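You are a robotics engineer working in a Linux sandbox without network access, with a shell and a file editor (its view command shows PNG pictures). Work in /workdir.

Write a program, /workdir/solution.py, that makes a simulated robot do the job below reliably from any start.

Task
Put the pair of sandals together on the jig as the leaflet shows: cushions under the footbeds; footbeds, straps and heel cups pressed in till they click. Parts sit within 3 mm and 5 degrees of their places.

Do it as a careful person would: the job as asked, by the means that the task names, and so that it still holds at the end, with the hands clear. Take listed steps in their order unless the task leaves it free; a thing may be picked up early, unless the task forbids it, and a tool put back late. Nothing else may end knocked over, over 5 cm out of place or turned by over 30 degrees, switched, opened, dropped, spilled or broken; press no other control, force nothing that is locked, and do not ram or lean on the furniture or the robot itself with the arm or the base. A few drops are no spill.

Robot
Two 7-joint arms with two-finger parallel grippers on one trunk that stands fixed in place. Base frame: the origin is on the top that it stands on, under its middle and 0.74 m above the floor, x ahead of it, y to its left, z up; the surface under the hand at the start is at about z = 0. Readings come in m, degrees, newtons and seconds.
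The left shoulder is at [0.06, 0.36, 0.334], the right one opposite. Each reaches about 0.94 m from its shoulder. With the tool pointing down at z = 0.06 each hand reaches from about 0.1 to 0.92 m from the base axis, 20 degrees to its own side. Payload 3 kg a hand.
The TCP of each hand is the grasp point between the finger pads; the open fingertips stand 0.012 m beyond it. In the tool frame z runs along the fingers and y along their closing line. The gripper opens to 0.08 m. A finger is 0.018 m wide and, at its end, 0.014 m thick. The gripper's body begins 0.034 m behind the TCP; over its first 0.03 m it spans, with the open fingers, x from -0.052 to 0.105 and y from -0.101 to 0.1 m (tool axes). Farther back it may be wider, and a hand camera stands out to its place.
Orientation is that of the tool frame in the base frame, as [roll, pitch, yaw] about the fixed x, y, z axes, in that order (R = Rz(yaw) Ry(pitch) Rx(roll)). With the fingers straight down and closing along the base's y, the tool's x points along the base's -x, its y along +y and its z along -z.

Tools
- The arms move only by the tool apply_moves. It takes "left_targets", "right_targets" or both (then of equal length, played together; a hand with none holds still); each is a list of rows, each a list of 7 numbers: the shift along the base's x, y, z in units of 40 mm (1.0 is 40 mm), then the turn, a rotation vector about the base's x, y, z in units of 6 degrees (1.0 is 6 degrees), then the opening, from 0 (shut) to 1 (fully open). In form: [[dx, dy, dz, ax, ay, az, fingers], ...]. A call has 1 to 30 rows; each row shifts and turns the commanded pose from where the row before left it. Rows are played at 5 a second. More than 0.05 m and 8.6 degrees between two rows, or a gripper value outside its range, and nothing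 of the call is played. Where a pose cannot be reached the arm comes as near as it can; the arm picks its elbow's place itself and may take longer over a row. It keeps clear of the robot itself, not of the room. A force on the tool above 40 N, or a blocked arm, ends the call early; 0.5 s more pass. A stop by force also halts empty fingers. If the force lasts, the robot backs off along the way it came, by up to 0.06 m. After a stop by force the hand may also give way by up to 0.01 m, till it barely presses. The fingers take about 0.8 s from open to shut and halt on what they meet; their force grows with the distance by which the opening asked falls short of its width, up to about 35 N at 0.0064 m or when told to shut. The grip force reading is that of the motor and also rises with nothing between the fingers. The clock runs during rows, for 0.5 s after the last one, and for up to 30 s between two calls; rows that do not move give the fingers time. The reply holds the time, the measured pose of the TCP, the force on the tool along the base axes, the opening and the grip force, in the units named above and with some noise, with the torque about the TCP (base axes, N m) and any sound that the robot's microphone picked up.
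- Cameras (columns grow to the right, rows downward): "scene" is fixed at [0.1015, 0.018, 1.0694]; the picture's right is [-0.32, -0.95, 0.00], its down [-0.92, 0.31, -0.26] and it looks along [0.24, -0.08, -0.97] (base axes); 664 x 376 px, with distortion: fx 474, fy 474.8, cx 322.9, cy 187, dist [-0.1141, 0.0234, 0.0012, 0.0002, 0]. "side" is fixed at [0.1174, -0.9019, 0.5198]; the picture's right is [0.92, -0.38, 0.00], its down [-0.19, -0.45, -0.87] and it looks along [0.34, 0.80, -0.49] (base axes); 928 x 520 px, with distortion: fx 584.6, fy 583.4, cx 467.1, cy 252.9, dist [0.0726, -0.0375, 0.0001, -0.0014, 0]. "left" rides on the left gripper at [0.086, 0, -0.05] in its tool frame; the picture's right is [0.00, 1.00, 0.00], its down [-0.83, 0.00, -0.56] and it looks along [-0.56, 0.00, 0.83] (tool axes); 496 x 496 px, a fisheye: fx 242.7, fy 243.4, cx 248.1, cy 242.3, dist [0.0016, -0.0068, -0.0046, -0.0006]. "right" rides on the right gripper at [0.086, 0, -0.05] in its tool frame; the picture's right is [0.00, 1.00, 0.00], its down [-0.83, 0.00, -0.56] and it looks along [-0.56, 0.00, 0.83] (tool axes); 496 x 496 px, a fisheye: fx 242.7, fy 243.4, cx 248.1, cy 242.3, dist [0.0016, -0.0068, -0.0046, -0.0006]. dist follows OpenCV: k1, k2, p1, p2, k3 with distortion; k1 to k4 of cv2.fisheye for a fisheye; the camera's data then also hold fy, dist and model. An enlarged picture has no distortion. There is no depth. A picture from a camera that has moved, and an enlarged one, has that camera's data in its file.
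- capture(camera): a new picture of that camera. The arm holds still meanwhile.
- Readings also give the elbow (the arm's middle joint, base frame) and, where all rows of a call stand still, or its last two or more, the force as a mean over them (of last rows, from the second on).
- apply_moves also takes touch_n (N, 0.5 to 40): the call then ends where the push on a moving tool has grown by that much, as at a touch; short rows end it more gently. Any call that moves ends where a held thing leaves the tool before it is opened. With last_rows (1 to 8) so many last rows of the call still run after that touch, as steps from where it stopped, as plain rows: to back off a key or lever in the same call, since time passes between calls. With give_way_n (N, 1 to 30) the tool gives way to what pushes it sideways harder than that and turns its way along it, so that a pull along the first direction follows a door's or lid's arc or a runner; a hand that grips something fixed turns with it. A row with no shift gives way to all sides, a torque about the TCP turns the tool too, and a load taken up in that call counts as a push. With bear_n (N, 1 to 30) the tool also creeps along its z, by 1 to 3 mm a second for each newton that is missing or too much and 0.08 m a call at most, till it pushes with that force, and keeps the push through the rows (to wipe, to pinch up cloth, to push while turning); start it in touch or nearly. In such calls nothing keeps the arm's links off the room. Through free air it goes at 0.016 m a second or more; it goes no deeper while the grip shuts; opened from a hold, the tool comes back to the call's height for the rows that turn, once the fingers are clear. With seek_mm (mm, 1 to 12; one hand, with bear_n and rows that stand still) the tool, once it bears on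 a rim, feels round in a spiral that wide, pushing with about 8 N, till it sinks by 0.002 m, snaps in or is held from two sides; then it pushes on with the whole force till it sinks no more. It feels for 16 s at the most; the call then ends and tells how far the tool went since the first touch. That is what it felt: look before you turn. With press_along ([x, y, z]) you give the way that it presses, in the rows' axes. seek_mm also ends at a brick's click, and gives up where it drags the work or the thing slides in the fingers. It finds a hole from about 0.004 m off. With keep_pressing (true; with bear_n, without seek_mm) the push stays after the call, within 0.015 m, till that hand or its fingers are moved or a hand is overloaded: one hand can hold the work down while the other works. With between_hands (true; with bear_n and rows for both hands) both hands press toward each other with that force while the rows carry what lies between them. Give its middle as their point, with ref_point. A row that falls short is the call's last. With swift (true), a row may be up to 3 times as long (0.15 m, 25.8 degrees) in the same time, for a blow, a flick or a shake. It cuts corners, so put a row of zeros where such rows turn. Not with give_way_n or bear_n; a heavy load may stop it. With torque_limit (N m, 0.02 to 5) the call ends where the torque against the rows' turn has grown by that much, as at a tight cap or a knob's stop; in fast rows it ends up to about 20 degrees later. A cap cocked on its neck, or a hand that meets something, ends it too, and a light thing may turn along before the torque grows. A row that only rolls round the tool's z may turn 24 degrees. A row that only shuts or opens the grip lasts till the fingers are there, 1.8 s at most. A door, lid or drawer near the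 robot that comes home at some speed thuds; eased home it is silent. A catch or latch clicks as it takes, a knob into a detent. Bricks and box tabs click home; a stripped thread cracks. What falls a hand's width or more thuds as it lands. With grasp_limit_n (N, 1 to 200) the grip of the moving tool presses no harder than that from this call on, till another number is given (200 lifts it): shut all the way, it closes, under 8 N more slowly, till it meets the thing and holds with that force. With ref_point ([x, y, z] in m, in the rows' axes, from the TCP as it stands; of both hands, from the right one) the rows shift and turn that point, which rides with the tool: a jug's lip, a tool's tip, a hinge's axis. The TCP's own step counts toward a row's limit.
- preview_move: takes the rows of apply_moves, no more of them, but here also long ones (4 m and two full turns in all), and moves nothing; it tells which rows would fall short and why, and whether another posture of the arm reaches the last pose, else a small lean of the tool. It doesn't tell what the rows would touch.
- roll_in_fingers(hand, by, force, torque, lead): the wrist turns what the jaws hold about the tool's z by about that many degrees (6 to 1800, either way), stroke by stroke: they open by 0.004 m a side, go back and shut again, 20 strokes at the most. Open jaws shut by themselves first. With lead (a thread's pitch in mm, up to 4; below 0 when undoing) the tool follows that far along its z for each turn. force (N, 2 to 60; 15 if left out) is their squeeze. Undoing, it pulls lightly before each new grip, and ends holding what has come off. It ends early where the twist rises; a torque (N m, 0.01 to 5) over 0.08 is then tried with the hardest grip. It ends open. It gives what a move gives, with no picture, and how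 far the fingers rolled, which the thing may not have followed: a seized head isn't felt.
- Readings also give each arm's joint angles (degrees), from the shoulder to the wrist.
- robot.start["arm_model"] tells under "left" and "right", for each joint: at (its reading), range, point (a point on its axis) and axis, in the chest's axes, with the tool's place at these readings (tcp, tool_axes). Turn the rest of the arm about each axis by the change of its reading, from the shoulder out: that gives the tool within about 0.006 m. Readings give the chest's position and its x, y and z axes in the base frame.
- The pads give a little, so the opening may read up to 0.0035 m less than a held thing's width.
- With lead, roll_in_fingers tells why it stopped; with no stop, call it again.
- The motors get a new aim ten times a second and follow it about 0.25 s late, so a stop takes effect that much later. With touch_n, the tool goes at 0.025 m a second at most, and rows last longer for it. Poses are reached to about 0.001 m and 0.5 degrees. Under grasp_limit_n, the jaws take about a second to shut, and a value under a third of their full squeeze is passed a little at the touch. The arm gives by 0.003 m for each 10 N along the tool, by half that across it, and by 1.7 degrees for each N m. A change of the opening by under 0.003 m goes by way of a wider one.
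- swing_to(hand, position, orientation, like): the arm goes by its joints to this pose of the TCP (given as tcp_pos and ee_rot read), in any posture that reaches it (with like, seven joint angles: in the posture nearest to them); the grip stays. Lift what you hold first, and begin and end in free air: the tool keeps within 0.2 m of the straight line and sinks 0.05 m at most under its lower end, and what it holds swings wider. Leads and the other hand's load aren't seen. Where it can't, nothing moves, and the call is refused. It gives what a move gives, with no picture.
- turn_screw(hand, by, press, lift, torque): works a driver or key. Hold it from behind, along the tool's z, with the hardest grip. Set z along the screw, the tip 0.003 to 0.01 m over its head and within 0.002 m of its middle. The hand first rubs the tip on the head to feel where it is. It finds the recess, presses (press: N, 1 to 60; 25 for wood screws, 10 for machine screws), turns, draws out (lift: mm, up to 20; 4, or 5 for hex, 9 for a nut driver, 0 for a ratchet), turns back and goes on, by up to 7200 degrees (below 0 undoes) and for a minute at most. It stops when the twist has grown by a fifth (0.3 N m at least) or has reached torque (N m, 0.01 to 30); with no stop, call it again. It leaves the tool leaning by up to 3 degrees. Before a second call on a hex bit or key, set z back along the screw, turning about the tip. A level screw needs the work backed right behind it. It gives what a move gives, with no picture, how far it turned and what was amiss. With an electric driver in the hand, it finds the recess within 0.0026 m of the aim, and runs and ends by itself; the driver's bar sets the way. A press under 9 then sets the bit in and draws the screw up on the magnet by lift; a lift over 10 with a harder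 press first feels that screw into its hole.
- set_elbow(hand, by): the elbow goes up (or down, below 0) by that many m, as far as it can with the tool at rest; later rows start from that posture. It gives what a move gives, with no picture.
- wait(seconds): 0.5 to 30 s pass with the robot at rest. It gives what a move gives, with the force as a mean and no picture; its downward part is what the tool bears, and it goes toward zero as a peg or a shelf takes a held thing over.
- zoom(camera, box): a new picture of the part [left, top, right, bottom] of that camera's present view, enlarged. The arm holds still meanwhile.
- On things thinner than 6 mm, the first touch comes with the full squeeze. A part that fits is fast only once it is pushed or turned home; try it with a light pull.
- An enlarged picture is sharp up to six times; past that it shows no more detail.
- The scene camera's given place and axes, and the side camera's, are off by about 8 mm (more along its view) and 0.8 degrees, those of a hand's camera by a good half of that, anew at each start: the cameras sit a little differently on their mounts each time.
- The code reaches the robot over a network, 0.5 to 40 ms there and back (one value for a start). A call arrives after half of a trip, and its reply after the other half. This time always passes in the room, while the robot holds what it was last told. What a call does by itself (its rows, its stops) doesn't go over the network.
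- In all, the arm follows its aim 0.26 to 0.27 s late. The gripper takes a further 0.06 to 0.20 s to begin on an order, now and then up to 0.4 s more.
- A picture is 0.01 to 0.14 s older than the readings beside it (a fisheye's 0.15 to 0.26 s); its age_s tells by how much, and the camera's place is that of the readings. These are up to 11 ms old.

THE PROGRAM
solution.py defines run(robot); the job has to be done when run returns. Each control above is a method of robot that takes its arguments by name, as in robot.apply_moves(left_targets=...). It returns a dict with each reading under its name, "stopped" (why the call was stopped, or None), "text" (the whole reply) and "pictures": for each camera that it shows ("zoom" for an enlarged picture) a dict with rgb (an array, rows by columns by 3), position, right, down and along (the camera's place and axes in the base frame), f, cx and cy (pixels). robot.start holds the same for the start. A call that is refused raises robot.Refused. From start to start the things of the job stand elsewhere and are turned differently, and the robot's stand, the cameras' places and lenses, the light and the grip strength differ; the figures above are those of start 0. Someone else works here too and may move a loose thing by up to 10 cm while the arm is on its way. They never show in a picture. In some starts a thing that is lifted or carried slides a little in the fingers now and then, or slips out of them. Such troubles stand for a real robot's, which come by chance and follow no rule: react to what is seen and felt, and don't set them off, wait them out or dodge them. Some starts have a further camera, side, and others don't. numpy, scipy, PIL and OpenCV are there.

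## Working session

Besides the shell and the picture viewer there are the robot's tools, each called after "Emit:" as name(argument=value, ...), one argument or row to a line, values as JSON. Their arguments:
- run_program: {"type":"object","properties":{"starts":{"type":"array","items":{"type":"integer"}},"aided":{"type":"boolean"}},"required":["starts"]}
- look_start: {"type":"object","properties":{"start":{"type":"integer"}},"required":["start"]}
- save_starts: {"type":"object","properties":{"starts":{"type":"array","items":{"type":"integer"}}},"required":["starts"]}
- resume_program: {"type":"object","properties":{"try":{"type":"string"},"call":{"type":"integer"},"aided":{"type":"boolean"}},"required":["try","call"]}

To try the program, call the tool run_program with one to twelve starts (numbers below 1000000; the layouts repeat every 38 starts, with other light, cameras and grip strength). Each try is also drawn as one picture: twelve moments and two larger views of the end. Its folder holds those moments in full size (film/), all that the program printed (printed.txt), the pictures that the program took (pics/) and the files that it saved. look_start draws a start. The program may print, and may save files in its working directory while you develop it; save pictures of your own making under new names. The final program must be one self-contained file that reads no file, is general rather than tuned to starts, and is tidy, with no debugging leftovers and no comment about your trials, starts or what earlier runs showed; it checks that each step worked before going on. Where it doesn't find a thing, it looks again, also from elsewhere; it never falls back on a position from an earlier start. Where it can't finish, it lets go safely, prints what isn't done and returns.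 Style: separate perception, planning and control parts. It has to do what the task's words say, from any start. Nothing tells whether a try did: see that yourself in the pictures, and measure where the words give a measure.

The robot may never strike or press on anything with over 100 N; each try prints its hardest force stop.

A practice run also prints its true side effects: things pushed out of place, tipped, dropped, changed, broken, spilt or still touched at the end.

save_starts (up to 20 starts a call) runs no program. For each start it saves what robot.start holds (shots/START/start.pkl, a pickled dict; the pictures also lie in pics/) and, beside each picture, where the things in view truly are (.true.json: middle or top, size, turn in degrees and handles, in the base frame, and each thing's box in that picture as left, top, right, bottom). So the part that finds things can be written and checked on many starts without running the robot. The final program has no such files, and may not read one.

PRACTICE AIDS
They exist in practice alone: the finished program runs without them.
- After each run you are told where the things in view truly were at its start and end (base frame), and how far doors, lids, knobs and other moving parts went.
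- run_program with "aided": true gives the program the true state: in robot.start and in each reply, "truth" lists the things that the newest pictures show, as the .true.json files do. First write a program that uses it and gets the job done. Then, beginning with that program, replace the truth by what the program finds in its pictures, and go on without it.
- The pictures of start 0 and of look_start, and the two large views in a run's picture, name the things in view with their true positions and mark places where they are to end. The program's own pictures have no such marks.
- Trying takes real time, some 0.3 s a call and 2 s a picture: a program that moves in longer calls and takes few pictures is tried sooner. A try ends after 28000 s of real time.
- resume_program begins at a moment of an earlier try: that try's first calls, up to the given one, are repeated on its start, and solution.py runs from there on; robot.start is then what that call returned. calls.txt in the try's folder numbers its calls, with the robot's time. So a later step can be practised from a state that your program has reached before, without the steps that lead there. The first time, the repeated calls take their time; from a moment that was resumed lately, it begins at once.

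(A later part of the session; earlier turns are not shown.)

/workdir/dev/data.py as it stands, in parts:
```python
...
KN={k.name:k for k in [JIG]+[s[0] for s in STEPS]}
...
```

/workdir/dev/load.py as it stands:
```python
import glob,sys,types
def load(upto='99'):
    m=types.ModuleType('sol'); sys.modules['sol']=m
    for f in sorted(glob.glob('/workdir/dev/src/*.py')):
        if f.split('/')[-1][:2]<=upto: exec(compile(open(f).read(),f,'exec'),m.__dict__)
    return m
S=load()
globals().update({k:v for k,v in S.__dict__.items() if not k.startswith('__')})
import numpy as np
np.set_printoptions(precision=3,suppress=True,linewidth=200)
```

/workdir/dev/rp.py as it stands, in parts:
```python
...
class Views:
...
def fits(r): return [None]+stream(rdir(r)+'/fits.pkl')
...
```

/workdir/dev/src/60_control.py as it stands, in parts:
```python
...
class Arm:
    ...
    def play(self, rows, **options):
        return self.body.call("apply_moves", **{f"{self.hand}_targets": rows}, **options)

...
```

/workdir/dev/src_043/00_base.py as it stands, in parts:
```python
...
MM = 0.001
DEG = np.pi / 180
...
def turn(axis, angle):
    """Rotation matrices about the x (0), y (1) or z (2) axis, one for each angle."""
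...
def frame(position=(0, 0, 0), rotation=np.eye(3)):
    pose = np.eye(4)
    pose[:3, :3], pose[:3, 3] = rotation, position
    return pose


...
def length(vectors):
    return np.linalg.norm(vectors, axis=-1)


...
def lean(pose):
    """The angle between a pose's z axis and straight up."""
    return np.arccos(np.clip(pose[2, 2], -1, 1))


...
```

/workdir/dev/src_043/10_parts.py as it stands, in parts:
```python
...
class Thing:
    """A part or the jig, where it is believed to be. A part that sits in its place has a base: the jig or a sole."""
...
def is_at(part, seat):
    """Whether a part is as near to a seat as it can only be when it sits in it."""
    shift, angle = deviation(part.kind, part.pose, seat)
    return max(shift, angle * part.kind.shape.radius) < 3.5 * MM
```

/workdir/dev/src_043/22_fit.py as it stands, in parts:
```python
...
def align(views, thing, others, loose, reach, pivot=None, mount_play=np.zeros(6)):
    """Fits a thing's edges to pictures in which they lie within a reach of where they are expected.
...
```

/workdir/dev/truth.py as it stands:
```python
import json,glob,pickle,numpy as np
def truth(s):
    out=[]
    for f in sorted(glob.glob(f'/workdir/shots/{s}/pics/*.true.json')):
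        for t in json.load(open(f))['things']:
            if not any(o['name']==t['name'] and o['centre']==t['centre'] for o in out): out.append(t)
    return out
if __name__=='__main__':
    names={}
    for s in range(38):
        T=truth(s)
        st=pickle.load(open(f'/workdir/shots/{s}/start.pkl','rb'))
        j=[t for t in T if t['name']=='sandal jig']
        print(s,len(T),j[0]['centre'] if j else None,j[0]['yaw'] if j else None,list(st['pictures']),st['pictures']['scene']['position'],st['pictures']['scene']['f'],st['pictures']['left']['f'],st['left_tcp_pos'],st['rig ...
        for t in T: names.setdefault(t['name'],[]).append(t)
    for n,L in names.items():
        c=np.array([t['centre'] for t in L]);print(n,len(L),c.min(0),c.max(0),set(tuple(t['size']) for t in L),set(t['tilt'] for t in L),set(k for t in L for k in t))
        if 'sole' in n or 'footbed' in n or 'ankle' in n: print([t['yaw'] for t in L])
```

```bash
cd /workdir/runs && grep -n "========\|SHIFT\|COCK\|sits\|SETBACK\|jog\|inspect\|find_again" 045_start83/dev.txt | cut -c1-220; echo; grep -n "========\|SHIFT\|COCK\|sits\|SETBACK\|jog\|inspect\|find_again" 045_start84/dev.txt | cut -c1-220
```

```text
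59:  170.2 step ======== left sole -1 real 243 cpu 53
83:  204.4   #10 sits left sole e0.90 c0.82 s0.98 d [ 0.4  0.6  0.2 -0.  -0.1  0.1] TRUE-err [-0.5  0.2  0.2] yaw -0.1 tilt 0.1/0 
84:  204.4 step ======== right sole 1 real 281 cpu 54
108:  233.7   #18 sits right sole e0.90 c0.79 s0.99 d [ 0.1 -0.4 -0.1 -0.  -0.   0.2] TRUE-err [ 0.3 -0.1  0.2] yaw 0.2 tilt 0.0/0 
109:  233.7 step ======== heel cushion -1 real 318 cpu 56
129:  258.5 COCK 8 3.2
134:  266.1   #24 sits heel cushion e0.69 c0.51 s0.52 d [ 0.9  0.7 -0.   0.1 -0.2 -0. ] TRUE-err [-1.3 -0.2 -7.1] yaw 0.0 tilt 0.3/34 
135:  266.1 step ======== ball cushion -1 real 350 cpu 58
153:  288.4 COCK 170 3.2
159:  296.5   #30 sits*7 ball cushion e0.89 c0.87 s0.96 d [-4.4  0.7  5.4  0.2 17.2  0.7] TRUE-err [0.2 0.5 0.3] yaw -0.0 tilt 17.1/17 
160:  296.5 SETBACK in insert : the ball cushion doesn't sit right [ 46.   6.  -5. 153.   1.  19.  70.]
161:  296.5 jog 
171:  312.0 inspect 
176:  324.9   #32 sits ball cushion e0.81 c0.81 s0.82 d [ 0.4 -0.8 -0.2  0.1 -0.  -0. ] TRUE-err [0.3 0.2 0.4] yaw -0.0 tilt 0.1/0 
177:  324.9 SHIFT 19 2
178:  324.9 step ======== heel cushion 1 real 397 cpu 61
268:  403.3 SETBACK in insert : the heel cushion doesn't go into its place [ 14. -10.  29. 167.  -1.  36. -19.]
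278:  418.3 find_again 
308:  458.7   #68 sits heel cushion e0.82 c0.86 s0.81 d [-0.4 -0.5  0.5  0.3 -0.3  0. ] TRUE-err [-0.8 -0.5  1.2] yaw 0.0 tilt 0.4/0 
309:  458.7 step ======== ball cushion 1 real 542 cpu 76
329:  485.5 COCK 144 2.9
336:  494.4   #74 sits ball cushion e0.84 c0.75 s0.72 d [-0.9  0.4 -0.1  0.1  0.2 -0. ] TRUE-err [0.  0.  0.5] yaw -0.0 tilt 0.2/0 
337:  494.4 inspect 
342:  503.3   #76 sits left sole e0.78 c0.84 s1.00 d [ 1.   0.6  0.1  0.   0.  -0.1] TRUE-err [ 0.2  0.4 -0.1] yaw -0.2 tilt 0.0/0 
343:  503.3 inspect 
347:  513.1   #78 sits right sole e0.83 c0.91 s1.00 d [ 0.4 -0.1  0.   0.2 -0.  -0.1] TRUE-err [-0.2  0.2 -0.1] yaw -0.3 tilt 0.2/0 

55:  145.1 SHIFT 12 -1
56:  145.1 step ======== left sole -1 real 219 cpu 45
147:  223.6 SETBACK in insert : the left sole doesn't go into its place [ 60.  19.  -1. 135.  -1.  25.  60.]
157:  235.2 find_again 
188:  272.0   #38 sits left sole e0.85 c0.84 s0.98 d [-0.6  0.4 -0.3 -0.1  0.2  0.4] TRUE-err [0.5 0.2 0.3] yaw 0.3 tilt 0.2/0 
189:  272.0 step ======== right sole 1 real 382 cpu 52
219:  308.1   #46 sits right sole e0.88 c0.78 s0.92 d [-0.1  0.4 -0.2  0.  -0.1 -0.1] TRUE-err [ 0.1 -0.4  0.2] yaw -0.3 tilt 0.1/0 
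220:  308.1 step ======== heel cushion -1 real 417 cpu 53
264:  383.6 COCK 50 2.8
272:  393.0   #58 sits heel cushion e0.84 c0.90 s1.00 d [ 0.5  0.2 -0.2 -0.   0.1 -0. ] TRUE-err [-0.6 -0.9 -3.2] yaw 0.0 tilt 0.3/18 
273:  393.0 step ======== ball cushion -1 real 501 cpu 68
292:  417.3 COCK 265 2.6
298:  425.2   #64 sits*9 ball cushion e0.89 c0.89 s0.93 d [  0.5  -3.    4.7 -16.7  -1.    0.6] TRUE-err [-0.3  0.1  0.1] yaw -0.0 tilt 16.8/16 
299:  425.2 SETBACK in insert : the ball cushion doesn't sit right [ 47.  20.   5. 131.  -1.  30. -97.]
300:  425.2 jog 
310:  441.4 inspect 
315:  451.4   #66 sits ball cushion e0.84 c0.82 s0.90 d [-0.2  0.2  0.9 -0.2 -0.   0. ] TRUE-err [-0.  -0.2  1.2] yaw -0.0 tilt 0.4/0 
316:  451.4 SHIFT 24 -2
317:  451.4 step ======== heel cushion 1 real 552 cpu 71
460:  606.9 SETBACK in insert : the heel cushion doesn't go into its place [  38.    8.   15.  145.   -5.   42. -180.]
470:  619.7 find_again 
497:  656.0   #108 sits heel cushion e0.87 c0.89 s0.60 d [ 1.1 -0.1  0.   0.2  0.2 -0. ] TRUE-err [-1.  -0.7  0.8] yaw 0.0 tilt 0.2/0 
498:  656.0 step ======== ball cushion 1 real 781 cpu 86
517:  679.6 COCK 353 2.6
523:  687.4   #114 sits*9 ball cushion e0.88 c0.87 s0.99 d [  3.   -0.3   4.6   0.1 -16.4  -0.6] TRUE-err [0.  0.5 0.2] yaw -0.0 tilt 16.5/16 
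524:  687.4 SETBACK in insert : the ball cushion doesn't sit right [ 44.  18.   7. 133.  -3.  29. -96.]
525:  687.4 jog 
536:  705.3 inspect 
541:  716.6   #116 sits ball cushion e0.78 c0.81 s0.91 d [ 0.6 -0.   0.5  0.1 -0.2  0. ] TRUE-err [ 0.3 -0.3  1.2] yaw -0.0 tilt 0.3/0 
542:  716.6 inspect 
546:  728.5   #118 sits left sole e0.80 c0.76 s1.00 d [ 0.1  1.7  0.2 -0.1  0.1  0.6] TRUE-err [0.1 0.1 0. ] yaw -0.5 tilt 0.1/0 
547:  728.5 inspect 
551:  737.7   #120 sits right sole e0.85 c0.91 s1.00 d [-0.6 -0.2  0.3  0.1 -0.1  0.3] TRUE-err [ 1.2  0.  -0. ] yaw 0.2 tilt 0.1/0 
```

```bash
cd /workdir/runs && grep -n "========\|SHIFT\|COCK\|sits\|SETBACK\|jog\|inspect\|find_again\|track jig" 045_start79/dev.txt | cut -c1-220; echo; grep -n "========\|SHIFT\|COCK\|sits\|SETBACK\|jog\|inspect\|find_again\|track jig" 045_start85/dev.txt | cut -c1-220
```

```text
55:  143.0 step ======== left sole -1 real 210 cpu 46
62:  154.8 SETBACK in pick : the left sole isn't where it was [ 68.  33.  -1. 115.   1.  32.  67.]
88:  239.3   #9 track jig e0.48 c0.87 s0.31 d [ 0.4 -0.6 -0.3  0.   0.  -0.2] TRUE-err [ 0.5 -0.3 -0.7] yaw -0.4 tilt 0.0/0 
91:  242.4   #11 track jig e0.41 c0.74 s0.21 d [-0.1  0.2  0.2  0.   0.   0. ] TRUE-err [ 0.4 -0.1 -0.5] yaw -0.3 tilt 0.0/0 
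96:  247.2   #13 track jig e0.39 c0.70 s0.20 d [-0.2 -0.2  0.3  0.   0.   0. ] TRUE-err [ 0.3 -0.5 -0.4] yaw -0.4 tilt 0.0/0 
102:  252.8   #15 track jig e0.37 c0.75 s0.20 d [ 0.  -0.3  0.1  0.   0.  -0.1] TRUE-err [ 0.6 -0.5 -0.5] yaw -0.5 tilt 0.0/0 
107:  260.7   #16 sits left sole e0.80 c0.79 s0.94 d [-0.2  0.2  0.1 -0.1 -0.2  0.2] TRUE-err [-0.3  0.8 -0.2] yaw -0.2 tilt 0.2/0 
108:  260.7 SHIFT 24 4
109:  260.7 step ======== right sole 1 real 366 cpu 101
121:  279.0 SETBACK in pick : the right sole slipped out of the fingers [ 62.  30.   3. 121.  -3.  30.  69.]
146:  375.9   #24 track jig e0.22 c0.04 s0.07 d [ 1.5 -2.7 -0.3  0.   0.   0.9] TRUE-err [23.   8.9 -1. ] yaw 4.9 tilt 0.0/0 
149:  379.0   #26 track jig e0.21 c0.02 s0.08 d [ 0.3 -1.  -0.2  0.   0.   0.5] TRUE-err [21.8 10.6 -0.9] yaw 4.4 tilt 0.0/0 
154:  383.5   #28 track jig e0.14 c0.02 s0.04 d [ 0.3 -1.4 -0.1  0.   0.   0.3] TRUE-err [21.8 10.2 -0.8] yaw 4.3 tilt 0.0/0 
159:  388.1   #30 track jig e0.26 c0.01 s0.02 d [0.5 0.4 0.1 0.  0.  0.1] TRUE-err [21.9 12.  -0.6] yaw 4.1 tilt 0.0/0 
165:  393.6   #32 track jig e0.21 c0.00 s0.00 d [ 0.  -0.1  0.   0.   0.  -0.1] TRUE-err [21.5 11.5 -0.7] yaw 3.9 tilt 0.0/0 
176:  402.9   #34 track jig e0.13 c0.00 s0.00 d [ 0.  -0.1  0.   0.   0.  -0.1] TRUE-err [21.5 11.5 -0.7] yaw 3.9 tilt 0.0/0 
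185:  410.7   #36 track jig e0.24 c0.00 s0.00 d [-0.  -0.2 -0.   0.   0.   0.1] TRUE-err [21.5 11.5 -0.7] yaw 4.0 tilt 0.0/0 
191:  416.0   #38 track jig e0.00 c0.00 s0.00 d [0. 0. 0. 0. 0. 0.] TRUE-err [21.5 11.6 -0.7] yaw 4.0 tilt 0.0/0 
197:  421.6   #40 track jig e0.00 c0.00 s0.00 d [0. 0. 0. 0. 0. 0.] TRUE-err [21.5 11.6 -0.7] yaw 4.0 tilt 0.0/0 
203:  426.2   #42 track jig e0.00 c0.00 s0.00 d [0. 0. 0. 0. 0. 0.] TRUE-err [21.5 11.6 -0.7] yaw 4.0 tilt 0.0/0 
207:  429.1 SETBACK in insert : the right sole doesn't go into its place [  28.   24.   20.  127.   18.   49. -143.]
214:  434.9 find_again 
217:  438.9   #44 track jig e0.22 c0.34 s0.99 d [-0.9 -6.5 -0.   0.   0.  -1.1] TRUE-err [20.5  5.1 -0.7] yaw 2.9 tilt 0.0/0 
218:  438.9   #45 track jig e0.56 c0.80 s0.99 d [-0.8 -0.6 -0.1  0.   0.  -0.1] TRUE-err [ 0.3  0.4 -0.5] yaw -0.0 tilt 0.0/0 
239:  525.8   #51 track jig e0.70 c0.97 s0.36 d [-0.2  0.3  0.3  0.   0.   0.1] TRUE-err [ 0.1  0.7 -0.2] yaw 0.1 tilt 0.0/0 
242:  528.8   #53 track jig e0.70 c0.97 s0.33 d [ 0.   0.2  0.2  0.   0.  -0. ] TRUE-err [ 0.2  0.9 -0. ] yaw 0.0 tilt 0.0/0 
253:  540.8   #54 sits right sole e0.90 c0.82 s0.91 d [-0.1 -0.5 -0.   0.  -0.1 -0.2] TRUE-err [0.2 0.5 0.3] yaw -0.2 tilt 0.1/0 
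254:  540.8 step ======== heel cushion -1 real 717 cpu 223
275:  563.8 COCK 229 2.2
283:  573.1   #60 sits*8 heel cushion e0.89 c0.84 s0.92 d [ -1.8  -1.7   5.2 -15.9  15.7  -1.2] TRUE-err [0.7 0.4 0.4] yaw -0.0 tilt 22.3/23 
284:  573.1 SETBACK in insert : the heel cushion doesn't sit right [ 33.  -1.  20. 162.   2.  18.  -9.]
285:  573.1 jog 
295:  590.4 inspect 
300:  597.9   #62 sits heel cushion e0.75 c0.89 s0.83 d [-0.8 -0.6  0.3 -0.  -0.1 -0. ] TRUE-err [-0.3 -0.4  0.7] yaw -0.0 tilt 0.3/0 
301:  597.9 step ======== ball cushion -1 real 762 cpu 225
310:  615.0 SETBACK in pick : the hand met something on its way down [ 152.   13.  -76.  163. -136.  -19. -115.]
334:  646.4 COCK 150 2.6
340:  654.1   #69 sits*2 ball cushion e0.91 c0.76 s1.00 d [-3.2  1.7  5.8 10.4 16.7  0.1] TRUE-err [-0.5  0.6  0.2] yaw 0.0 tilt 19.5/20 
341:  654.1 SETBACK in insert : the ball cushion doesn't sit right [ 46.   7.  -4. 150.   1.  21.  12.]
342:  654.1 jog 
354:  669.9 inspect 
359:  676.9   #71 sits ball cushion e0.80 c0.82 s0.89 d [-0.6  0.8  0.2  0.  -0.2  0. ] TRUE-err [0.1 0.6 1. ] yaw 0.0 tilt 0.4/0 
360:  676.9 SHIFT 25 2
361:  676.9 step ======== heel cushion 1 real 836 cpu 236
375:  695.2 SETBACK in pick : the heel cushion slipped out of the fingers [  1.  13.  -2. 153.   0.  14. -30.]
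396:  730.5 SETBACK in insert : the heel cushion slipped out of the fingers [-12.  10.  32. 156. -19.  16. -86.]
486:  826.0 SETBACK in insert : the heel cushion doesn't go into its place [-30.   0.  81. 162.  -0.  16. -11.]
500:  841.9 find_again 
513:  861.6 SETBACK in pick : the hand met something on its way down [ 48.  34.  27. 122.  -1.  25. -78.]
535:  889.3   #115 sits heel cushion e0.91 c0.85 s0.67 d [ 0.3 -0.3  0.1 -0.1  0.1 -0. ] TRUE-err [-0.5 -0.   0.3] yaw 0.0 tilt 0.1/0 
536:  889.3 step ======== ball cushion 1 real 1043 cpu 260
554:  911.0 COCK 109 2.4
559:  918.9   #121 sits*3 ball cushion e0.87 c0.73 s0.93 d [-0.4  2.9  4.4 18.   6.1  2.3] TRUE-err [ 0.1 -0.5 -0.5] yaw 0.0 tilt 18.9/16 
560:  918.9 SETBACK in insert : the ball cushion doesn't sit right [ 26.  10.  17. 147.  -7.  23. -70.]
561:  918.9 jog 
572:  934.8 inspect 
577:  945.7   #123 sits ball cushion e0.81 c0.87 s0.84 d [-0.6  0.5  0.3 -0.   0.1 -0. ] TRUE-err [-0.5  0.1  0.7] yaw 0.0 tilt 0.0/0 
578:  945.7 inspect 
581:  956.4   #124 track jig e0.42 c0.91 s0.84 d [-5.5 -0.  -0.6  0.   0.   0.2] TRUE-err [ 0.6  0.1 -0.9] yaw -0.1 tilt 0.0/0 
582:  956.4   #125 sits*7 left sole e0.90 c0.79 s0.99 d [-5.5 -0.8 -0.7  0.1 -0.1  0.8] TRUE-err [-0.1  0.2 -0.7] yaw -0.5 tilt 0.2/0 
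583:  956.4 inspect 
586:  968.7   #126 track jig e0.54 c0.69 s0.90 d [-1.7  0.3 -0.4  0.   0.   0.3] TRUE-err [ 4.4  0.4 -0.7] yaw 0.0 tilt 0.0/0 
587:  968.7   #127 sits*7 right sole e0.88 c0.85 s1.00 d [-4.2 -0.2  0.9  0.  -0.1 -0.5] TRUE-err [0.3 0.2 0.5] yaw -0.4 tilt 0.1/0 

59:  172.4 step ======== left sole -1 real 247 cpu 55
73:  190.7   #7 track jig e0.62 c0.96 s0.61 d [-0.3 -0.2 -0.1  0.   0.  -0.2] TRUE-err [ 0.  -0.6 -0.4] yaw -0.1 tilt 0.0/0 
76:  193.8   #9 track jig e0.62 c0.93 s0.54 d [ 0.   0.   0.1  0.   0.  -0. ] TRUE-err [ 0.  -0.5 -0.4] yaw -0.1 tilt 0.0/0 
82:  202.2   #10 sits left sole e0.86 c0.81 s0.93 d [-0.4 -0.7 -0.  -0.  -0.1 -0.1] TRUE-err [-0.2 -0.3 -0. ] yaw -0.2 tilt 0.1/0 
83:  202.2 step ======== right sole 1 real 283 cpu 57
101:  225.0   #15 track jig e0.57 c0.89 s0.33 d [-0.1  1.2  0.4  0.   0.   0.4] TRUE-err [-0.   0.7  0. ] yaw 0.3 tilt 0.0/0 
104:  228.0   #17 track jig e0.64 c0.94 s0.36 d [ 0.  -0.4 -0.1  0.   0.  -0.1] TRUE-err [-0.   0.3 -0.1] yaw 0.2 tilt 0.0/0 
115:  237.4   #19 track jig e0.66 c0.94 s0.36 d [-0.1 -0.1 -0.   0.   0.  -0. ] TRUE-err [-0.2  0.2 -0.1] yaw 0.1 tilt 0.0/0 
120:  244.9   #20 sits right sole e0.91 c0.72 s0.86 d [ 0.4 -0.1 -0.1 -0.  -0.   0.2] TRUE-err [0.5 0.2 0.1] yaw 0.3 tilt 0.0/0 
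121:  244.9 step ======== heel cushion -1 real 327 cpu 59
137:  265.3 COCK 279 2.3
145:  274.7   #26 sits*8 heel cushion e0.86 c0.83 s0.88 d [  0.3  -2.2   4.3 -20.1   1.2  -3.1] TRUE-err [ 0.1  0.3 -0.2] yaw -0.0 tilt 20.1/21 
146:  274.7 SETBACK in insert : the heel cushion doesn't sit right [ 55.  33.  15. 108. -12.  39.  16.]
147:  274.7 jog 
158:  289.7 inspect 
164:  305.9   #28 sits heel cushion e0.79 c0.83 s0.76 d [ 0.5 -1.3  0.2  0.3  0.  -0. ] TRUE-err [ 0.5 -0.3  0.7] yaw -0.0 tilt 0.3/0 
165:  305.9 step ======== ball cushion -1 real 374 cpu 62
181:  322.8 COCK 359 3.5
187:  330.7   #34 sits*3 ball cushion e0.83 c0.82 s0.95 d [  3.4   0.1   4.9   3.9 -18.9   1.5] TRUE-err [-0.5  0.   0.1] yaw -0.0 tilt 19.4/17 
188:  330.7 SETBACK in insert : the ball cushion doesn't sit right [60. 38.  2. 98. -2. 44. 62.]
189:  330.7 jog 
200:  345.1 inspect 
205:  357.1   #36 sits ball cushion e0.86 c0.70 s0.82 d [-0.3  1.4 -0.2 -0.1 -0.  -0. ] TRUE-err [-0.6  0.2  0.6] yaw -0.0 tilt 0.2/0 
206:  357.1 SHIFT 8 3
207:  357.1 step ======== heel cushion 1 real 417 cpu 65
282:  426.9 SETBACK in insert : the heel cushion doesn't go into its place [ 22.   0.  -1. 162. -35.  62. -13.]
292:  445.1 find_again 
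322:  490.0   #71 sits heel cushion e0.74 c0.88 s0.88 d [ 0.1 -0.7 -0.1 -0.   0.  -0. ] TRUE-err [0.6 0.4 0.7] yaw -0.0 tilt 0.1/0 
323:  490.0 step ======== ball cushion 1 real 563 cpu 85
339:  507.4 COCK 292 3.2
345:  515.0   #77 sits*7 ball cushion e0.90 c0.79 s1.00 d [  2.5  -3.5   6.3 -16.6 -13.6   1.8] TRUE-err [-0.7 -0.4  0.4] yaw -0.0 tilt 21.4/21 
346:  515.0 SETBACK in insert : the ball cushion doesn't sit right [  11.   -6.  -10.  170.   -2.   16. -118.]
347:  515.0 jog 
358:  531.0 inspect 
363:  537.1   #79 sits ball cushion e0.84 c0.83 s0.92 d [ 0.8 -1.2  0.3  0.1 -0.1 -0. ] TRUE-err [-0.3 -0.3  0.9] yaw -0.0 tilt 0.1/0 
364:  537.1 inspect 
367:  548.5   #80 track jig e0.39 c0.67 s0.90 d [-0.7  4.1 -0.   0.   0.  -1. ] TRUE-err [ 3.1 -2.8 -0.1] yaw 2.4 tilt 0.0/0 
368:  548.5   #81 sits*3 left sole e0.54 c0.85 s0.99 d [-0.8  6.   0.7 -0.7 -0.1 -2. ] TRUE-err [-0.2 -1.4  0.9] yaw 1.5 tilt 0.7/0 
369:  548.5 inspect 
372:  557.9   #82 track jig e0.50 c0.91 s0.77 d [-3.7  6.7 -0.   0.   0.  -3. ] TRUE-err [ 0.1 -0.2 -0.1] yaw 0.4 tilt 0.0/0 
373:  557.9   #83 sits right sole e0.89 c0.91 s0.97 d [-0.5  0.3 -0.1 -0.  -0.1  0.2] TRUE-err [ 0.2 -0.7  0.2] yaw -0.4 tilt 0.1/0 
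```

```bash
cd /workdir/dev && cat t_sits.py rp.py && cat src/22_fit.py
```

```text
from rp import *
import re
for f in sorted(glob.glob('/workdir/runs/03[12]*/dev.txt')):
    r=f.split('/')[3]
    if r=='032_start27': continue
    for l in open(f):
        if 'step ====' in l: side=int(l.split(' real')[0].split()[-1])
        if ' pick ' in l and 'tilt' in l: t=int(float(l.split()[0])); hand=l.split()[2]; hp=np.array(re.search(r'hold \[(.*?)\]',l).group(1).split(),float)
        m=re.search(r'#(\d+) measure_load',l)
        if m: n=int(m.group(1))
        if 'as it sits' in l:
            ch,sc=scene(r,'t%d'%t); F=fits(r)[n]; v=Views(r)[F['views'][0]]; kind=KN[F['kind']]
            part=min(sc.loose(kind),key=lambda p:length(p.middle-F['pose'][:3,3])); in_hand=inverse(v.tool)@F['out'][0]
            hold=min(kind.holds,key=lambda h:length(hp-h.point))
            P=Planner(ch,sc,part); seat=seat_on(sc.base_for(kind,side),kind); o=[]
            for ih in (inverse(v.tool)@F['pose'],in_hand):
              s=''
              for g in twins(kind,raised(seat,(kind.drop+2)*MM)):
                tool=g@inverse(ih); room=P.room(tool,Thing(kind,g),hold,MM); st=P.stop(hand,tool,Thing(kind,g),hold,MM)
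                s+='+' if st else 'k' if room else 'f' if P.foot_gap(carry(tool,Pilot.HAND_SKIN)).min()<-2*MM else 'r'
                if s[-1]=='r' and s.count('(')<2:
                    palm=carry(tool,PALM_SKIN); h=P.terrain.headroom(palm,4*MM); op=hold.width*MM+7*MM; fi=carry(tool,finger_skin(op)); hf=P.terrain.headroom(fi,2*MM)
                    s+=f'(palm {h.min()/MM:.1f}{palm[h.argmin()].round(2) if h.min()<.002 else ""} fing {hf.min()/MM:.1f} over {overhangs(Thing(kind,g),tool,op,MM)})'
              o.append(s)
            print(r,t,kind.name,hand,o)
from data import *
from mont import mont
import glob
def stream(f):
    out=[]
    with open(f,'rb') as h:
        try:
            while 1: out.append(pickle.load(h))
        except EOFError: return out
def rdir(r): return sorted(glob.glob(f'/workdir/runs/{r}' if '_' in str(r) else f'/workdir/runs/*_start{r}'))[-1]
class Views:
    def __init__(s,r): s.D=stream(rdir(r)+'/views.pkl')
    def __len__(s): return len(s.D)
    def __getitem__(s,no):
        d=dict(s.D[no-1]); v=View.__new__(View); v.__dict__.update(d); v.rgb=cv2.imdecode(d['jpg'],1)[...,::-1].copy(); v.eye=Eye(); v.eye.correction=d['corr']; v.eye.cast=d['cast']; return v
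def fits(r): return [None]+stream(rdir(r)+'/fits.pkl')
def scene(r,tag='0'):
    d=pickle.load(open(rdir(r)+f'/scene_{tag}.pkl','rb')); sc=Scene(); sc.things=[Thing(KN[n],p,m) for n,p,m,b in d['things']]
    for t,x in zip(sc.things,d['things']): t.base=None if x[3] is None else sc.things[x[3]]
    if tag[0]=='t': e=pickle.load(open(rdir(r)+'/scene_0.pkl','rb')); d.update(obstacles=e['obstacles'],bare=e['bare'])
    sc.obstacles=d['obstacles'].astype(float); sc.bare=d['bare'].astype(float)
    return {h:Chain(d['model'][h],d['chest']) for h in HANDS},sc


# A match of a model with pictures: the shares of its edges that were met, of its colour and of it that was in sight.
Match = namedtuple("Match", "pose edges colour sight")
# What was found across a model's edges: their points, how a shift of each moves it across its edge in the picture,
# how it moves when blur swells the outline, and the distances and strengths of the edges in the picture near it.
Trace = namedtuple("Trace", "points pulls swells distances strengths")


def facing_edges(shape, pose, lens, every=1):
    """A shape's edges that may show from a lens: points, directions, outward normals, styles and which are outlines."""
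    points, along, normal_a, normal_b = (shape.edges[::every] @ pose[:3, :3].T).transpose(1, 0, 2)
    points, styles = points + pose[:3, 3], shape.styles[::every]
    faces_a, faces_b = dot(normal_a, lens - points) > 0, dot(normal_b, lens - points) > 0
    outline = faces_a != faces_b
    keep = outline | (faces_a & ((dot(normal_a, normal_b) < 0.75) | (styles == DRAWN)))
    return points[keep], along[keep], unit(normal_a + normal_b)[keep], styles[keep], outline[keep]


def trace_edges(view, thing, others, scale):
    """Searches across each visible edge of a thing, as far as three times a scale, for edges in the picture."""
    lens = view.pose[:3, 3]
    points, along, outward, styles, outline = facing_edges(thing.kind.shape, thing.pose, lens)
    across = np.cross(along, unit(points - lens))
    seen = view.sees(points + 1.3 * MM * outward, [thing, *others]) & (length(across) > 0.2)
    swells = (outline * np.sign(dot(across, outward)))[seen]
    points, along, across, styles = points[seen], along[seen], across[seen], styles[seen]
    step = scale / 3
    distances = step * np.arange(-11, 12)
    image = blurred(view.colours, max(0.6, 0.8 * step / view.pixel_size(thing.middle)))
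    lines = points[:, None] + distances[:, None] * unit(across)[:, None]
    profile = np.mean([sample(image, view.project(lines + aside * along[:, None])) for aside in (-MM, 0, MM)], axis=0)
    before, here, after = profile[:, :-4], profile[:, 2:-2], profile[:, 4:]
    contrast = np.where((styles == DRAWN)[:, None], (before + after - 2 * here)[..., 2].clip(0),
                        1.5 * length(profile[:, 3:-1] - profile[:, 1:-3]))
    before, here, after = contrast[:, :-2], contrast[:, 1:-1], contrast[:, 2:]
    peaks = (here > before) & (here >= after)
    distances = distances[3:-3] + step * (after - before) / np.where(peaks, 4 * here - 2 * before - 2 * after, np.inf)
    strengths = peaks * here ** 2 / (here ** 2 + 0.07 ** 2) * here / (here.max(1, keepdims=True) + 1e-6)
    return Trace(points, across, swells, distances, strengths)


def leverage(pivot, trace):
    """How far each edge moves across itself for a shift along or a turn about each axis of a pivot."""
    pulls = unit(trace.pulls) @ pivot[:3, :3]
    return np.c_[pulls, np.cross(carry(inverse(pivot), trace.points), pulls)]


def align(views, thing, others, loose, reach, pivot=None, mount_play=np.zeros(6)):
    """Fits a thing's edges to pictures in which they lie within a reach of where they are expected.

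    loose tells how far it may be off along and about the axes of the pivot (by default the base's, at its middle).
    With mount_play the error of the camera's mount is fitted as well.
    """
    pivot = frame(thing.middle) if pivot is None else pivot
    spread, state, eye = np.r_[loose, mount_play, 0.2 * MM], np.zeros(13), views[0].eye
    spread[5] *= thing.kind.turns != ROUND
    correction, trial = eye.correction, Thing(thing.kind, thing.pose)
    finest = max(0.25 * MM, 1.3 * min(view.pixel_size(thing.middle) for view in views))
    coarsest = max(reach / 2, finest)
    for scale in [*np.geomspace(coarsest, finest, 2 + int(2 * np.log(coarsest / finest))), finest]:
        traces = [trace_edges(view, trial, others, scale) for view in views]
        slopes = spread * np.concatenate([np.c_[leverage(pivot, trace), -leverage(view.tool, trace), trace.swells]
                                          for view, trace in zip(views, traces)]) / scale
        _, pulls, _, distances, strengths = map(np.concatenate, zip(*traces))
        targets, sizes = distances / scale + (slopes @ state)[:, None], length(pulls)
        for width in (1.5, 1.2, 1, 1, 0.8, 0.8):
            nearness = strengths * np.exp(-0.5 * ((targets - (slopes @ state)[:, None]) / width) ** 2)
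            total = nearness.sum(1) + 1e-9
            weighted = slopes.T * (sizes * total / (total + 0.15) * 120 / (len(sizes) + 120))
            state = np.linalg.solve(weighted @ slopes + np.eye(13), weighted @ (dot(nearness, targets) / total))
        trial.pose = pivot @ nudge((spread * state)[:6]) @ inverse(pivot) @ thing.pose
        eye.correction = nudge((spread * state)[6:12]) @ correction
    met = (strengths * np.exp(-0.5 * (distances / max(finest, 0.8 * MM)) ** 2)).max(1, initial=0)
    core = carry(trial.pose, thing.kind.shape.core)
    colours = np.concatenate([view.likeness(thing.kind.colour, view.project(core))[view.sees(core, others)]
                              for view in views])
    return Match(trial.pose, met @ sizes / (sizes.sum() + 1), colours.sum() / (len(colours) + 1),
                 len(colours) / len(core) / len(views))


def play(x=0, y=0, z=0, roll=0, pitch=0, yaw=0):
    """How far a pose may be off, given in mm and degrees."""
    return np.array([x * MM, y * MM, z * MM, roll * DEG, pitch * DEG, yaw * DEG])
```

```bash
cd /workdir/dev && cat mont.py | head -20; cat data.py | head -20; cat > t_cock.py <<'E'
from rp import *
ims=[]
for r,n in (('045_start83',24),('045_start84',58),('045_start84',108)):
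    F=fits(r)[n]; V=Views(r)
    for no in F['views']:
        v=V[no]; ims.append(cv2.resize(v.rgb[...,::-1],(420,420)))
cv2.imwrite('/tmp/c.png',np.vstack([np.hstack(ims[0::2]),np.hstack(ims[1::2])]))
E
timeout 200 python t_cock.py
```

```text
import cv2,numpy as np,sys
def mont(ims,cols):
    h=max(i.shape[0] for i in ims);w=max(i.shape[1] for i in ims)
    rows=(len(ims)+cols-1)//cols
    M=np.zeros((rows*h,cols*w,3),np.uint8)
    for k,i in enumerate(ims):
        M[k//cols*h:k//cols*h+i.shape[0],k%cols*w:k%cols*w+i.shape[1]]=i
    return M
if __name__=='__main__':
    cv2.imwrite(sys.argv[1],mont([cv2.imread(f) for f in sys.argv[3:]],int(sys.argv[2])))
from load import *
from truth import truth
import pickle
KN={k.name:k for k in [JIG]+[s[0] for s in STEPS]}
def tkind(n): return KN.get(n.replace('sandal ',''))
def tpose(t):
    k=tkind(t['name']); R=turn(2,(t['yaw']+(90 if k is JIG else 0))*DEG)
    p=frame(np.array(t['centre'])-R@k.shape.middle,R)
    if abs(p[2,3])<.0012: p[2,3]=0
    return p
def dataset(s):
    L=pickle.load(open(f'/workdir/runs/018_start{s}/log.pkl','rb')); eyes={h:Eye() for h in HANDS}; V=[]
    for l in L:
        v=View(l['pic'],eyes[l['hand']],l['tool'],.08); v.tag=l['tag']; v.hand=l['hand']; v.q=l['q']; V.append(v)
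    return V,eyes,[(tkind(t['name']),tpose(t)) for t in truth(s)]
SETS=(5,11,16,25,27,36)
def overlay(v,things,others=(),up=1,text=''):
    im=cv2.resize(v.rgb[...,::-1],None,fx=up,fy=up,interpolation=cv2.INTER_CUBIC)
    for t in things:
        tr=trace_edges(v,t,[o for o in others if o is not t],max(.5*MM,1.3*v.pixel_size(t.middle)))
```

View /tmp/c.png

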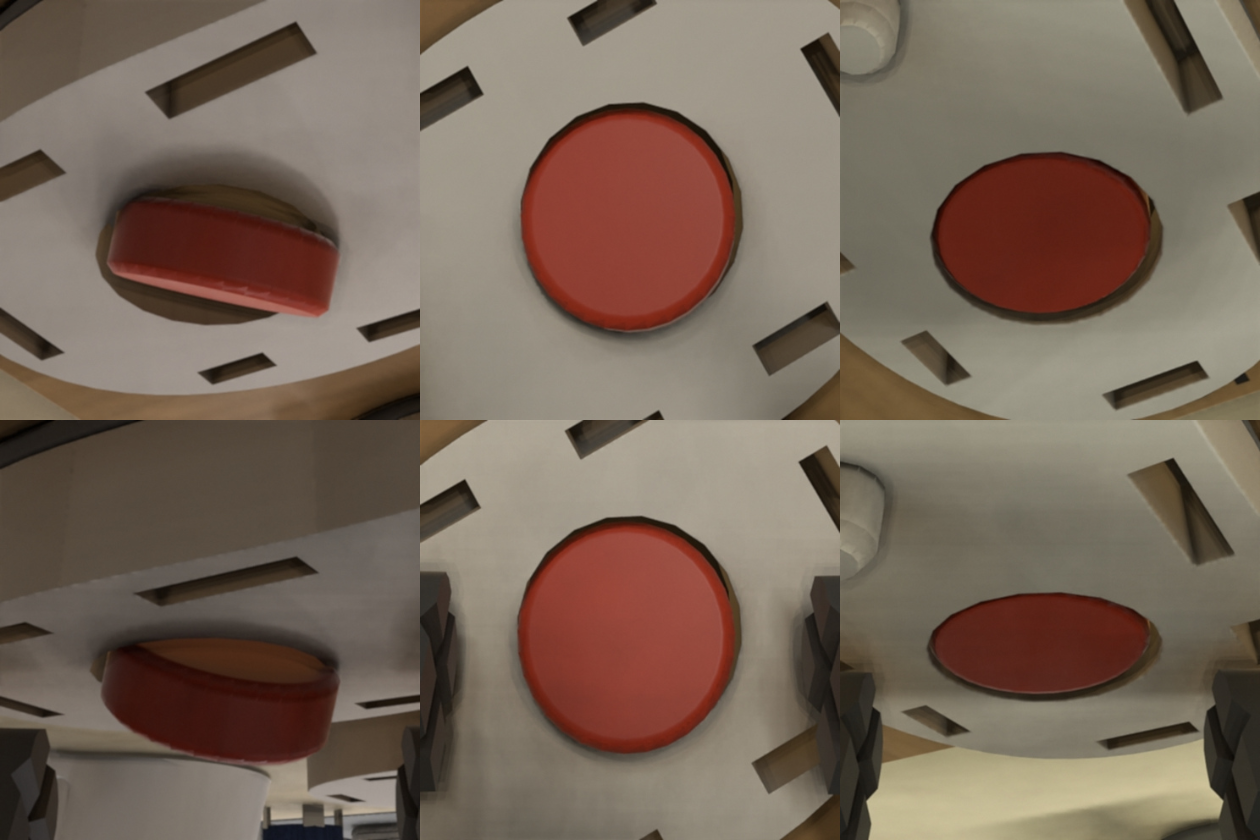

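```bash
cd /workdir/dev && cat > t_cock2.py <<'E'
from rp import *
from multiprocessing import Pool
def job(r):
    out=[]; V=Views(r)
    for n,F in enumerate(fits(r)):
        if F and F['who'].startswith('sits') and 'cushion' in F['kind']:
            kind=KN[F['kind']]; views=[V[i] for i in F['views']]; others=[Thing(KN[a],p) for a,p in F['others']]; seat=F['pose']
            L=[t for t in F['truth'] if t['name']==kind.name]
            if not L: continue
            t=min(L,key=lambda t:length(Thing(kind,seat).middle-t['centre']))
            if length(Thing(kind,seat).middle-t['centre'])>.03: continue
            best=align(views,Thing(kind,seat),others,play(.7,.7,.3,.3,.3,.5),1.5*MM)
            ways=turn(2,np.arange(8)*45*DEG); R=[]
            for cocked in (frame((4*MM,0,5*MM),turn(1,-kind.lead*MM/(1.7*kind.shape.radius))),frame((4*MM,0,8*MM),turn(1,-32*DEG))):
                ms=[align(views,Thing(kind,seat@frame(rotation=w)@cocked@frame(rotation=w.T)),others,play(2,2,1,3,3,2),3*MM) for w in ways]
                ms=[m for m in ms if not is_at(Thing(kind,m.pose),seat)]
                m=max(ms,key=lambda m:m.edges); R.append((m.edges,m.colour,lean(m.pose)/DEG))
            out.append((t['tilt'],r,n,best.edges,best.colour,*R[0],*R[1]))
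    return out
if __name__=='__main__':
    rs=[d.split('/')[-1] for d in sorted(glob.glob('/workdir/runs/04[345]_*'))]
    with Pool(8) as p: O=sum(p.map(job,rs),[])
    for o in sorted(O,key=lambda o:(min(o[0],180-o[0])>4,max(o[5],o[8])-o[3])): print('%3d %s %3d flat %.2f c%.2f | %.2f c%.2f %3.0f | %.2f c%.2f %3.0f'%o, '%.2f'%(max(o[5],o[8])-o[3]))
E
nproc; OMP_NUM_THREADS=1 timeout 550 python t_cock2.py > /tmp/o.txt; wc -l /tmp/o.txt; awk '$1<=4||$1>=176' /tmp/o.txt | tail -22; echo; awk '$1>4&&$1<176' /tmp/o.txt | head -22;  awk '$1<=4||$1>=176' /tmp/o.txt | sort -k6 | head -8
```

```text
2
0 /tmp/o.txt
multiprocessing.pool.RemoteTraceback: 
"""
Traceback (most recent call last):
  File "/workdir/dev/t_cock2.py", line 17, in job
    m=max(ms,key=lambda m:m.edges); R.append((m.edges,m.colour,lean(m.pose)/DEG))
ValueError: max() iterable argument is empty
"""

The above exception was the direct cause of the following exception:

Traceback (most recent call last):
  File "/workdir/dev/t_cock2.py", line 22, in <module>
    with Pool(8) as p: O=sum(p.map(job,rs),[])
                             ~~~~~^^^^^^^^
ValueError: max() iterable argument is empty
```

```bash
cd /workdir/dev && sed -i 's/m=max(ms,key=lambda m:m.edges);/m=max(ms,key=lambda m:m.edges,default=Match(seat,0,0,0));/; s/Pool(8)/Pool(2)/' t_cock2.py; OMP_NUM_THREADS=1 timeout 550 python t_cock2.py > /tmp/o.txt; wc -l /tmp/o.txt; awk '$1<=4||$1>=176' /tmp/o.txt | tail -22; echo; awk '$1>4&&$1<176' /tmp/o.txt | head -22; echo;  awk '$1<=4||$1>=176' /tmp/o.txt | sort -k6 | head -8
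```

```text
140 /tmp/o.txt
  0 043_start40  45 flat 0.85 c0.82 | 0.87 c0.68  12 | 0.84 c0.61  25 0.03
  0 045_start85  71 flat 0.83 c0.86 | 0.86 c0.70   4 | 0.77 c0.54  28 0.03
  0 044_start75  34 flat 0.83 c0.76 | 0.86 c0.74   4 | 0.83 c0.53  27 0.03
  0 045_start83  68 flat 0.82 c0.86 | 0.85 c0.81   1 | 0.72 c0.50  31 0.03
  0 043_start44  26 flat 0.83 c0.89 | 0.86 c0.75   4 | 0.73 c0.41  29 0.03
  0 043_start59  58 flat 0.82 c0.80 | 0.86 c0.80   1 | 0.59 c0.75  16 0.04
  0 043_start74  32 flat 0.83 c0.88 | 0.87 c0.66  20 | 0.87 c0.65  22 0.04
  0 044_start79  46 flat 0.75 c0.81 | 0.80 c0.72  11 | 0.62 c0.52  18 0.05
  0 044_start69  60 flat 0.70 c0.87 | 0.75 c0.77  14 | 0.73 c0.78  18 0.05
  0 044_start81  63 flat 0.72 c0.82 | 0.77 c0.78  15 | 0.64 c0.75  17 0.05
  0 043_start57  44 flat 0.81 c0.87 | 0.88 c0.76   8 | 0.81 c0.76  14 0.06
  0 043_start59  50 flat 0.77 c0.87 | 0.84 c0.86   8 | 0.81 c0.52  28 0.07
  0 045_start84 116 flat 0.77 c0.81 | 0.84 c0.78  11 | 0.72 c0.63  21 0.07
  0 045_start82  67 flat 0.77 c0.64 | 0.85 c0.60   4 | 0.75 c0.45  25 0.08
  0 044_start75  26 flat 0.70 c0.87 | 0.79 c0.82   8 | 0.76 c0.51  32 0.09
  0 045_start79  62 flat 0.75 c0.89 | 0.84 c0.75  14 | 0.67 c0.67  24 0.09
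  0 044_start75  49 flat 0.71 c0.87 | 0.86 c0.82   9 | 0.82 c0.68  23 0.15
  0 045_start82 141 flat 0.71 c0.78 | 0.87 c0.75   1 | 0.74 c0.63  16 0.15
  0 045_start82  87 flat 0.51 c0.61 | 0.68 c0.65  27 | 0.67 c0.67  30 0.17
  0 045_start82  93 flat 0.53 c0.80 | 0.84 c0.90   2 | 0.86 c0.88   4 0.33
  0 045_start82  91 flat 0.44 c0.62 | 0.83 c0.91   2 | 0.79 c0.91   5 0.39
  0 045_start82  89 flat 0.44 c0.67 | 0.84 c0.92   4 | 0.74 c0.92  14 0.39

  7 044_start72  66 flat 0.81 c0.89 | 0.68 c0.82  15 | 0.65 c0.80  27 -0.12
  8 044_start81  28 flat 0.75 c0.79 | 0.72 c0.81  16 | 0.72 c0.71  17 -0.02
 18 045_start84  58 flat 0.85 c0.91 | 0.89 c0.90  15 | 0.88 c0.83  19 0.04
 16 044_start79  33 flat 0.71 c0.84 | 0.83 c0.84  14 | 0.81 c0.84  18 0.12
 14 044_start70  28 flat 0.67 c0.87 | 0.83 c0.87  14 | 0.83 c0.86  15 0.17
 14 044_start81  58 flat 0.62 c0.80 | 0.81 c0.88  17 | 0.76 c0.85  19 0.19
 13 044_start81  36 flat 0.64 c0.82 | 0.83 c0.74   9 | 0.82 c0.78  14 0.20
 24 044_start72  64 flat 0.70 c0.81 | 0.90 c0.82  25 | 0.89 c0.82  25 0.20
 34 045_start83  24 flat 0.70 c0.52 | 0.70 c0.68  18 | 0.90 c0.81  34 0.20
 10 044_start79  54 flat 0.60 c0.91 | 0.82 c0.81  15 | 0.75 c0.85  21 0.23
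 20 044_start69  58 flat 0.62 c0.87 | 0.85 c0.93  19 | 0.83 c0.86  24 0.23
 16 045_start84 114 flat 0.64 c0.85 | 0.87 c0.85  16 | 0.87 c0.86  17 0.24
 23 044_start72  26 flat 0.64 c0.79 | 0.90 c0.86  23 | 0.78 c0.76  23 0.26
 19 044_start72  52 flat 0.62 c0.75 | 0.88 c0.81  19 | 0.88 c0.82  19 0.26
 20 044_start79  44 flat 0.64 c0.71 | 0.90 c0.79  20 | 0.89 c0.77  20 0.26
 21 045_start85  77 flat 0.64 c0.76 | 0.91 c0.79  21 | 0.91 c0.78  22 0.26
 22 044_start75  24 flat 0.65 c0.79 | 0.92 c0.79  22 | 0.88 c0.81  22 0.27
 23 045_start70  52 flat 0.63 c0.82 | 0.90 c0.88  23 | 0.61 c0.32  39 0.27
 16 045_start82 139 flat 0.58 c0.82 | 0.85 c0.84  16 | 0.85 c0.83  16 0.27
 16 045_start84  64 flat 0.61 c0.86 | 0.89 c0.89  17 | 0.88 c0.89  17 0.28
 18 045_start70 112 flat 0.61 c0.84 | 0.90 c0.87  18 | 0.90 c0.87  18 0.29
 21 044_start75  57 flat 0.60 c0.73 | 0.90 c0.84  21 | 0.89 c0.84  21 0.29

  0 043_start55  34 flat 0.92 c0.54 | 0.58 c0.35  11 | 0.43 c0.39  25 -0.34
  0 043_start63  36 flat 0.91 c0.54 | 0.75 c0.33   5 | 0.52 c0.31  28 -0.16
  0 043_start57  36 flat 0.88 c0.60 | 0.85 c0.57   3 | 0.64 c0.57  18 -0.03
  0 045_start82  87 flat 0.51 c0.61 | 0.68 c0.65  27 | 0.67 c0.67  30 0.17
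  0 045_start82  91 flat 0.44 c0.62 | 0.83 c0.91   2 | 0.79 c0.91   5 0.39
  0 045_start82  67 flat 0.77 c0.64 | 0.85 c0.60   4 | 0.75 c0.45  25 0.08
  0 043_start68  74 flat 0.91 c0.66 | 0.58 c0.60  15 | 0.52 c0.21  35 -0.34
  0 045_start82  89 flat 0.44 c0.67 | 0.84 c0.92   4 | 0.74 c0.92  14 0.39
```

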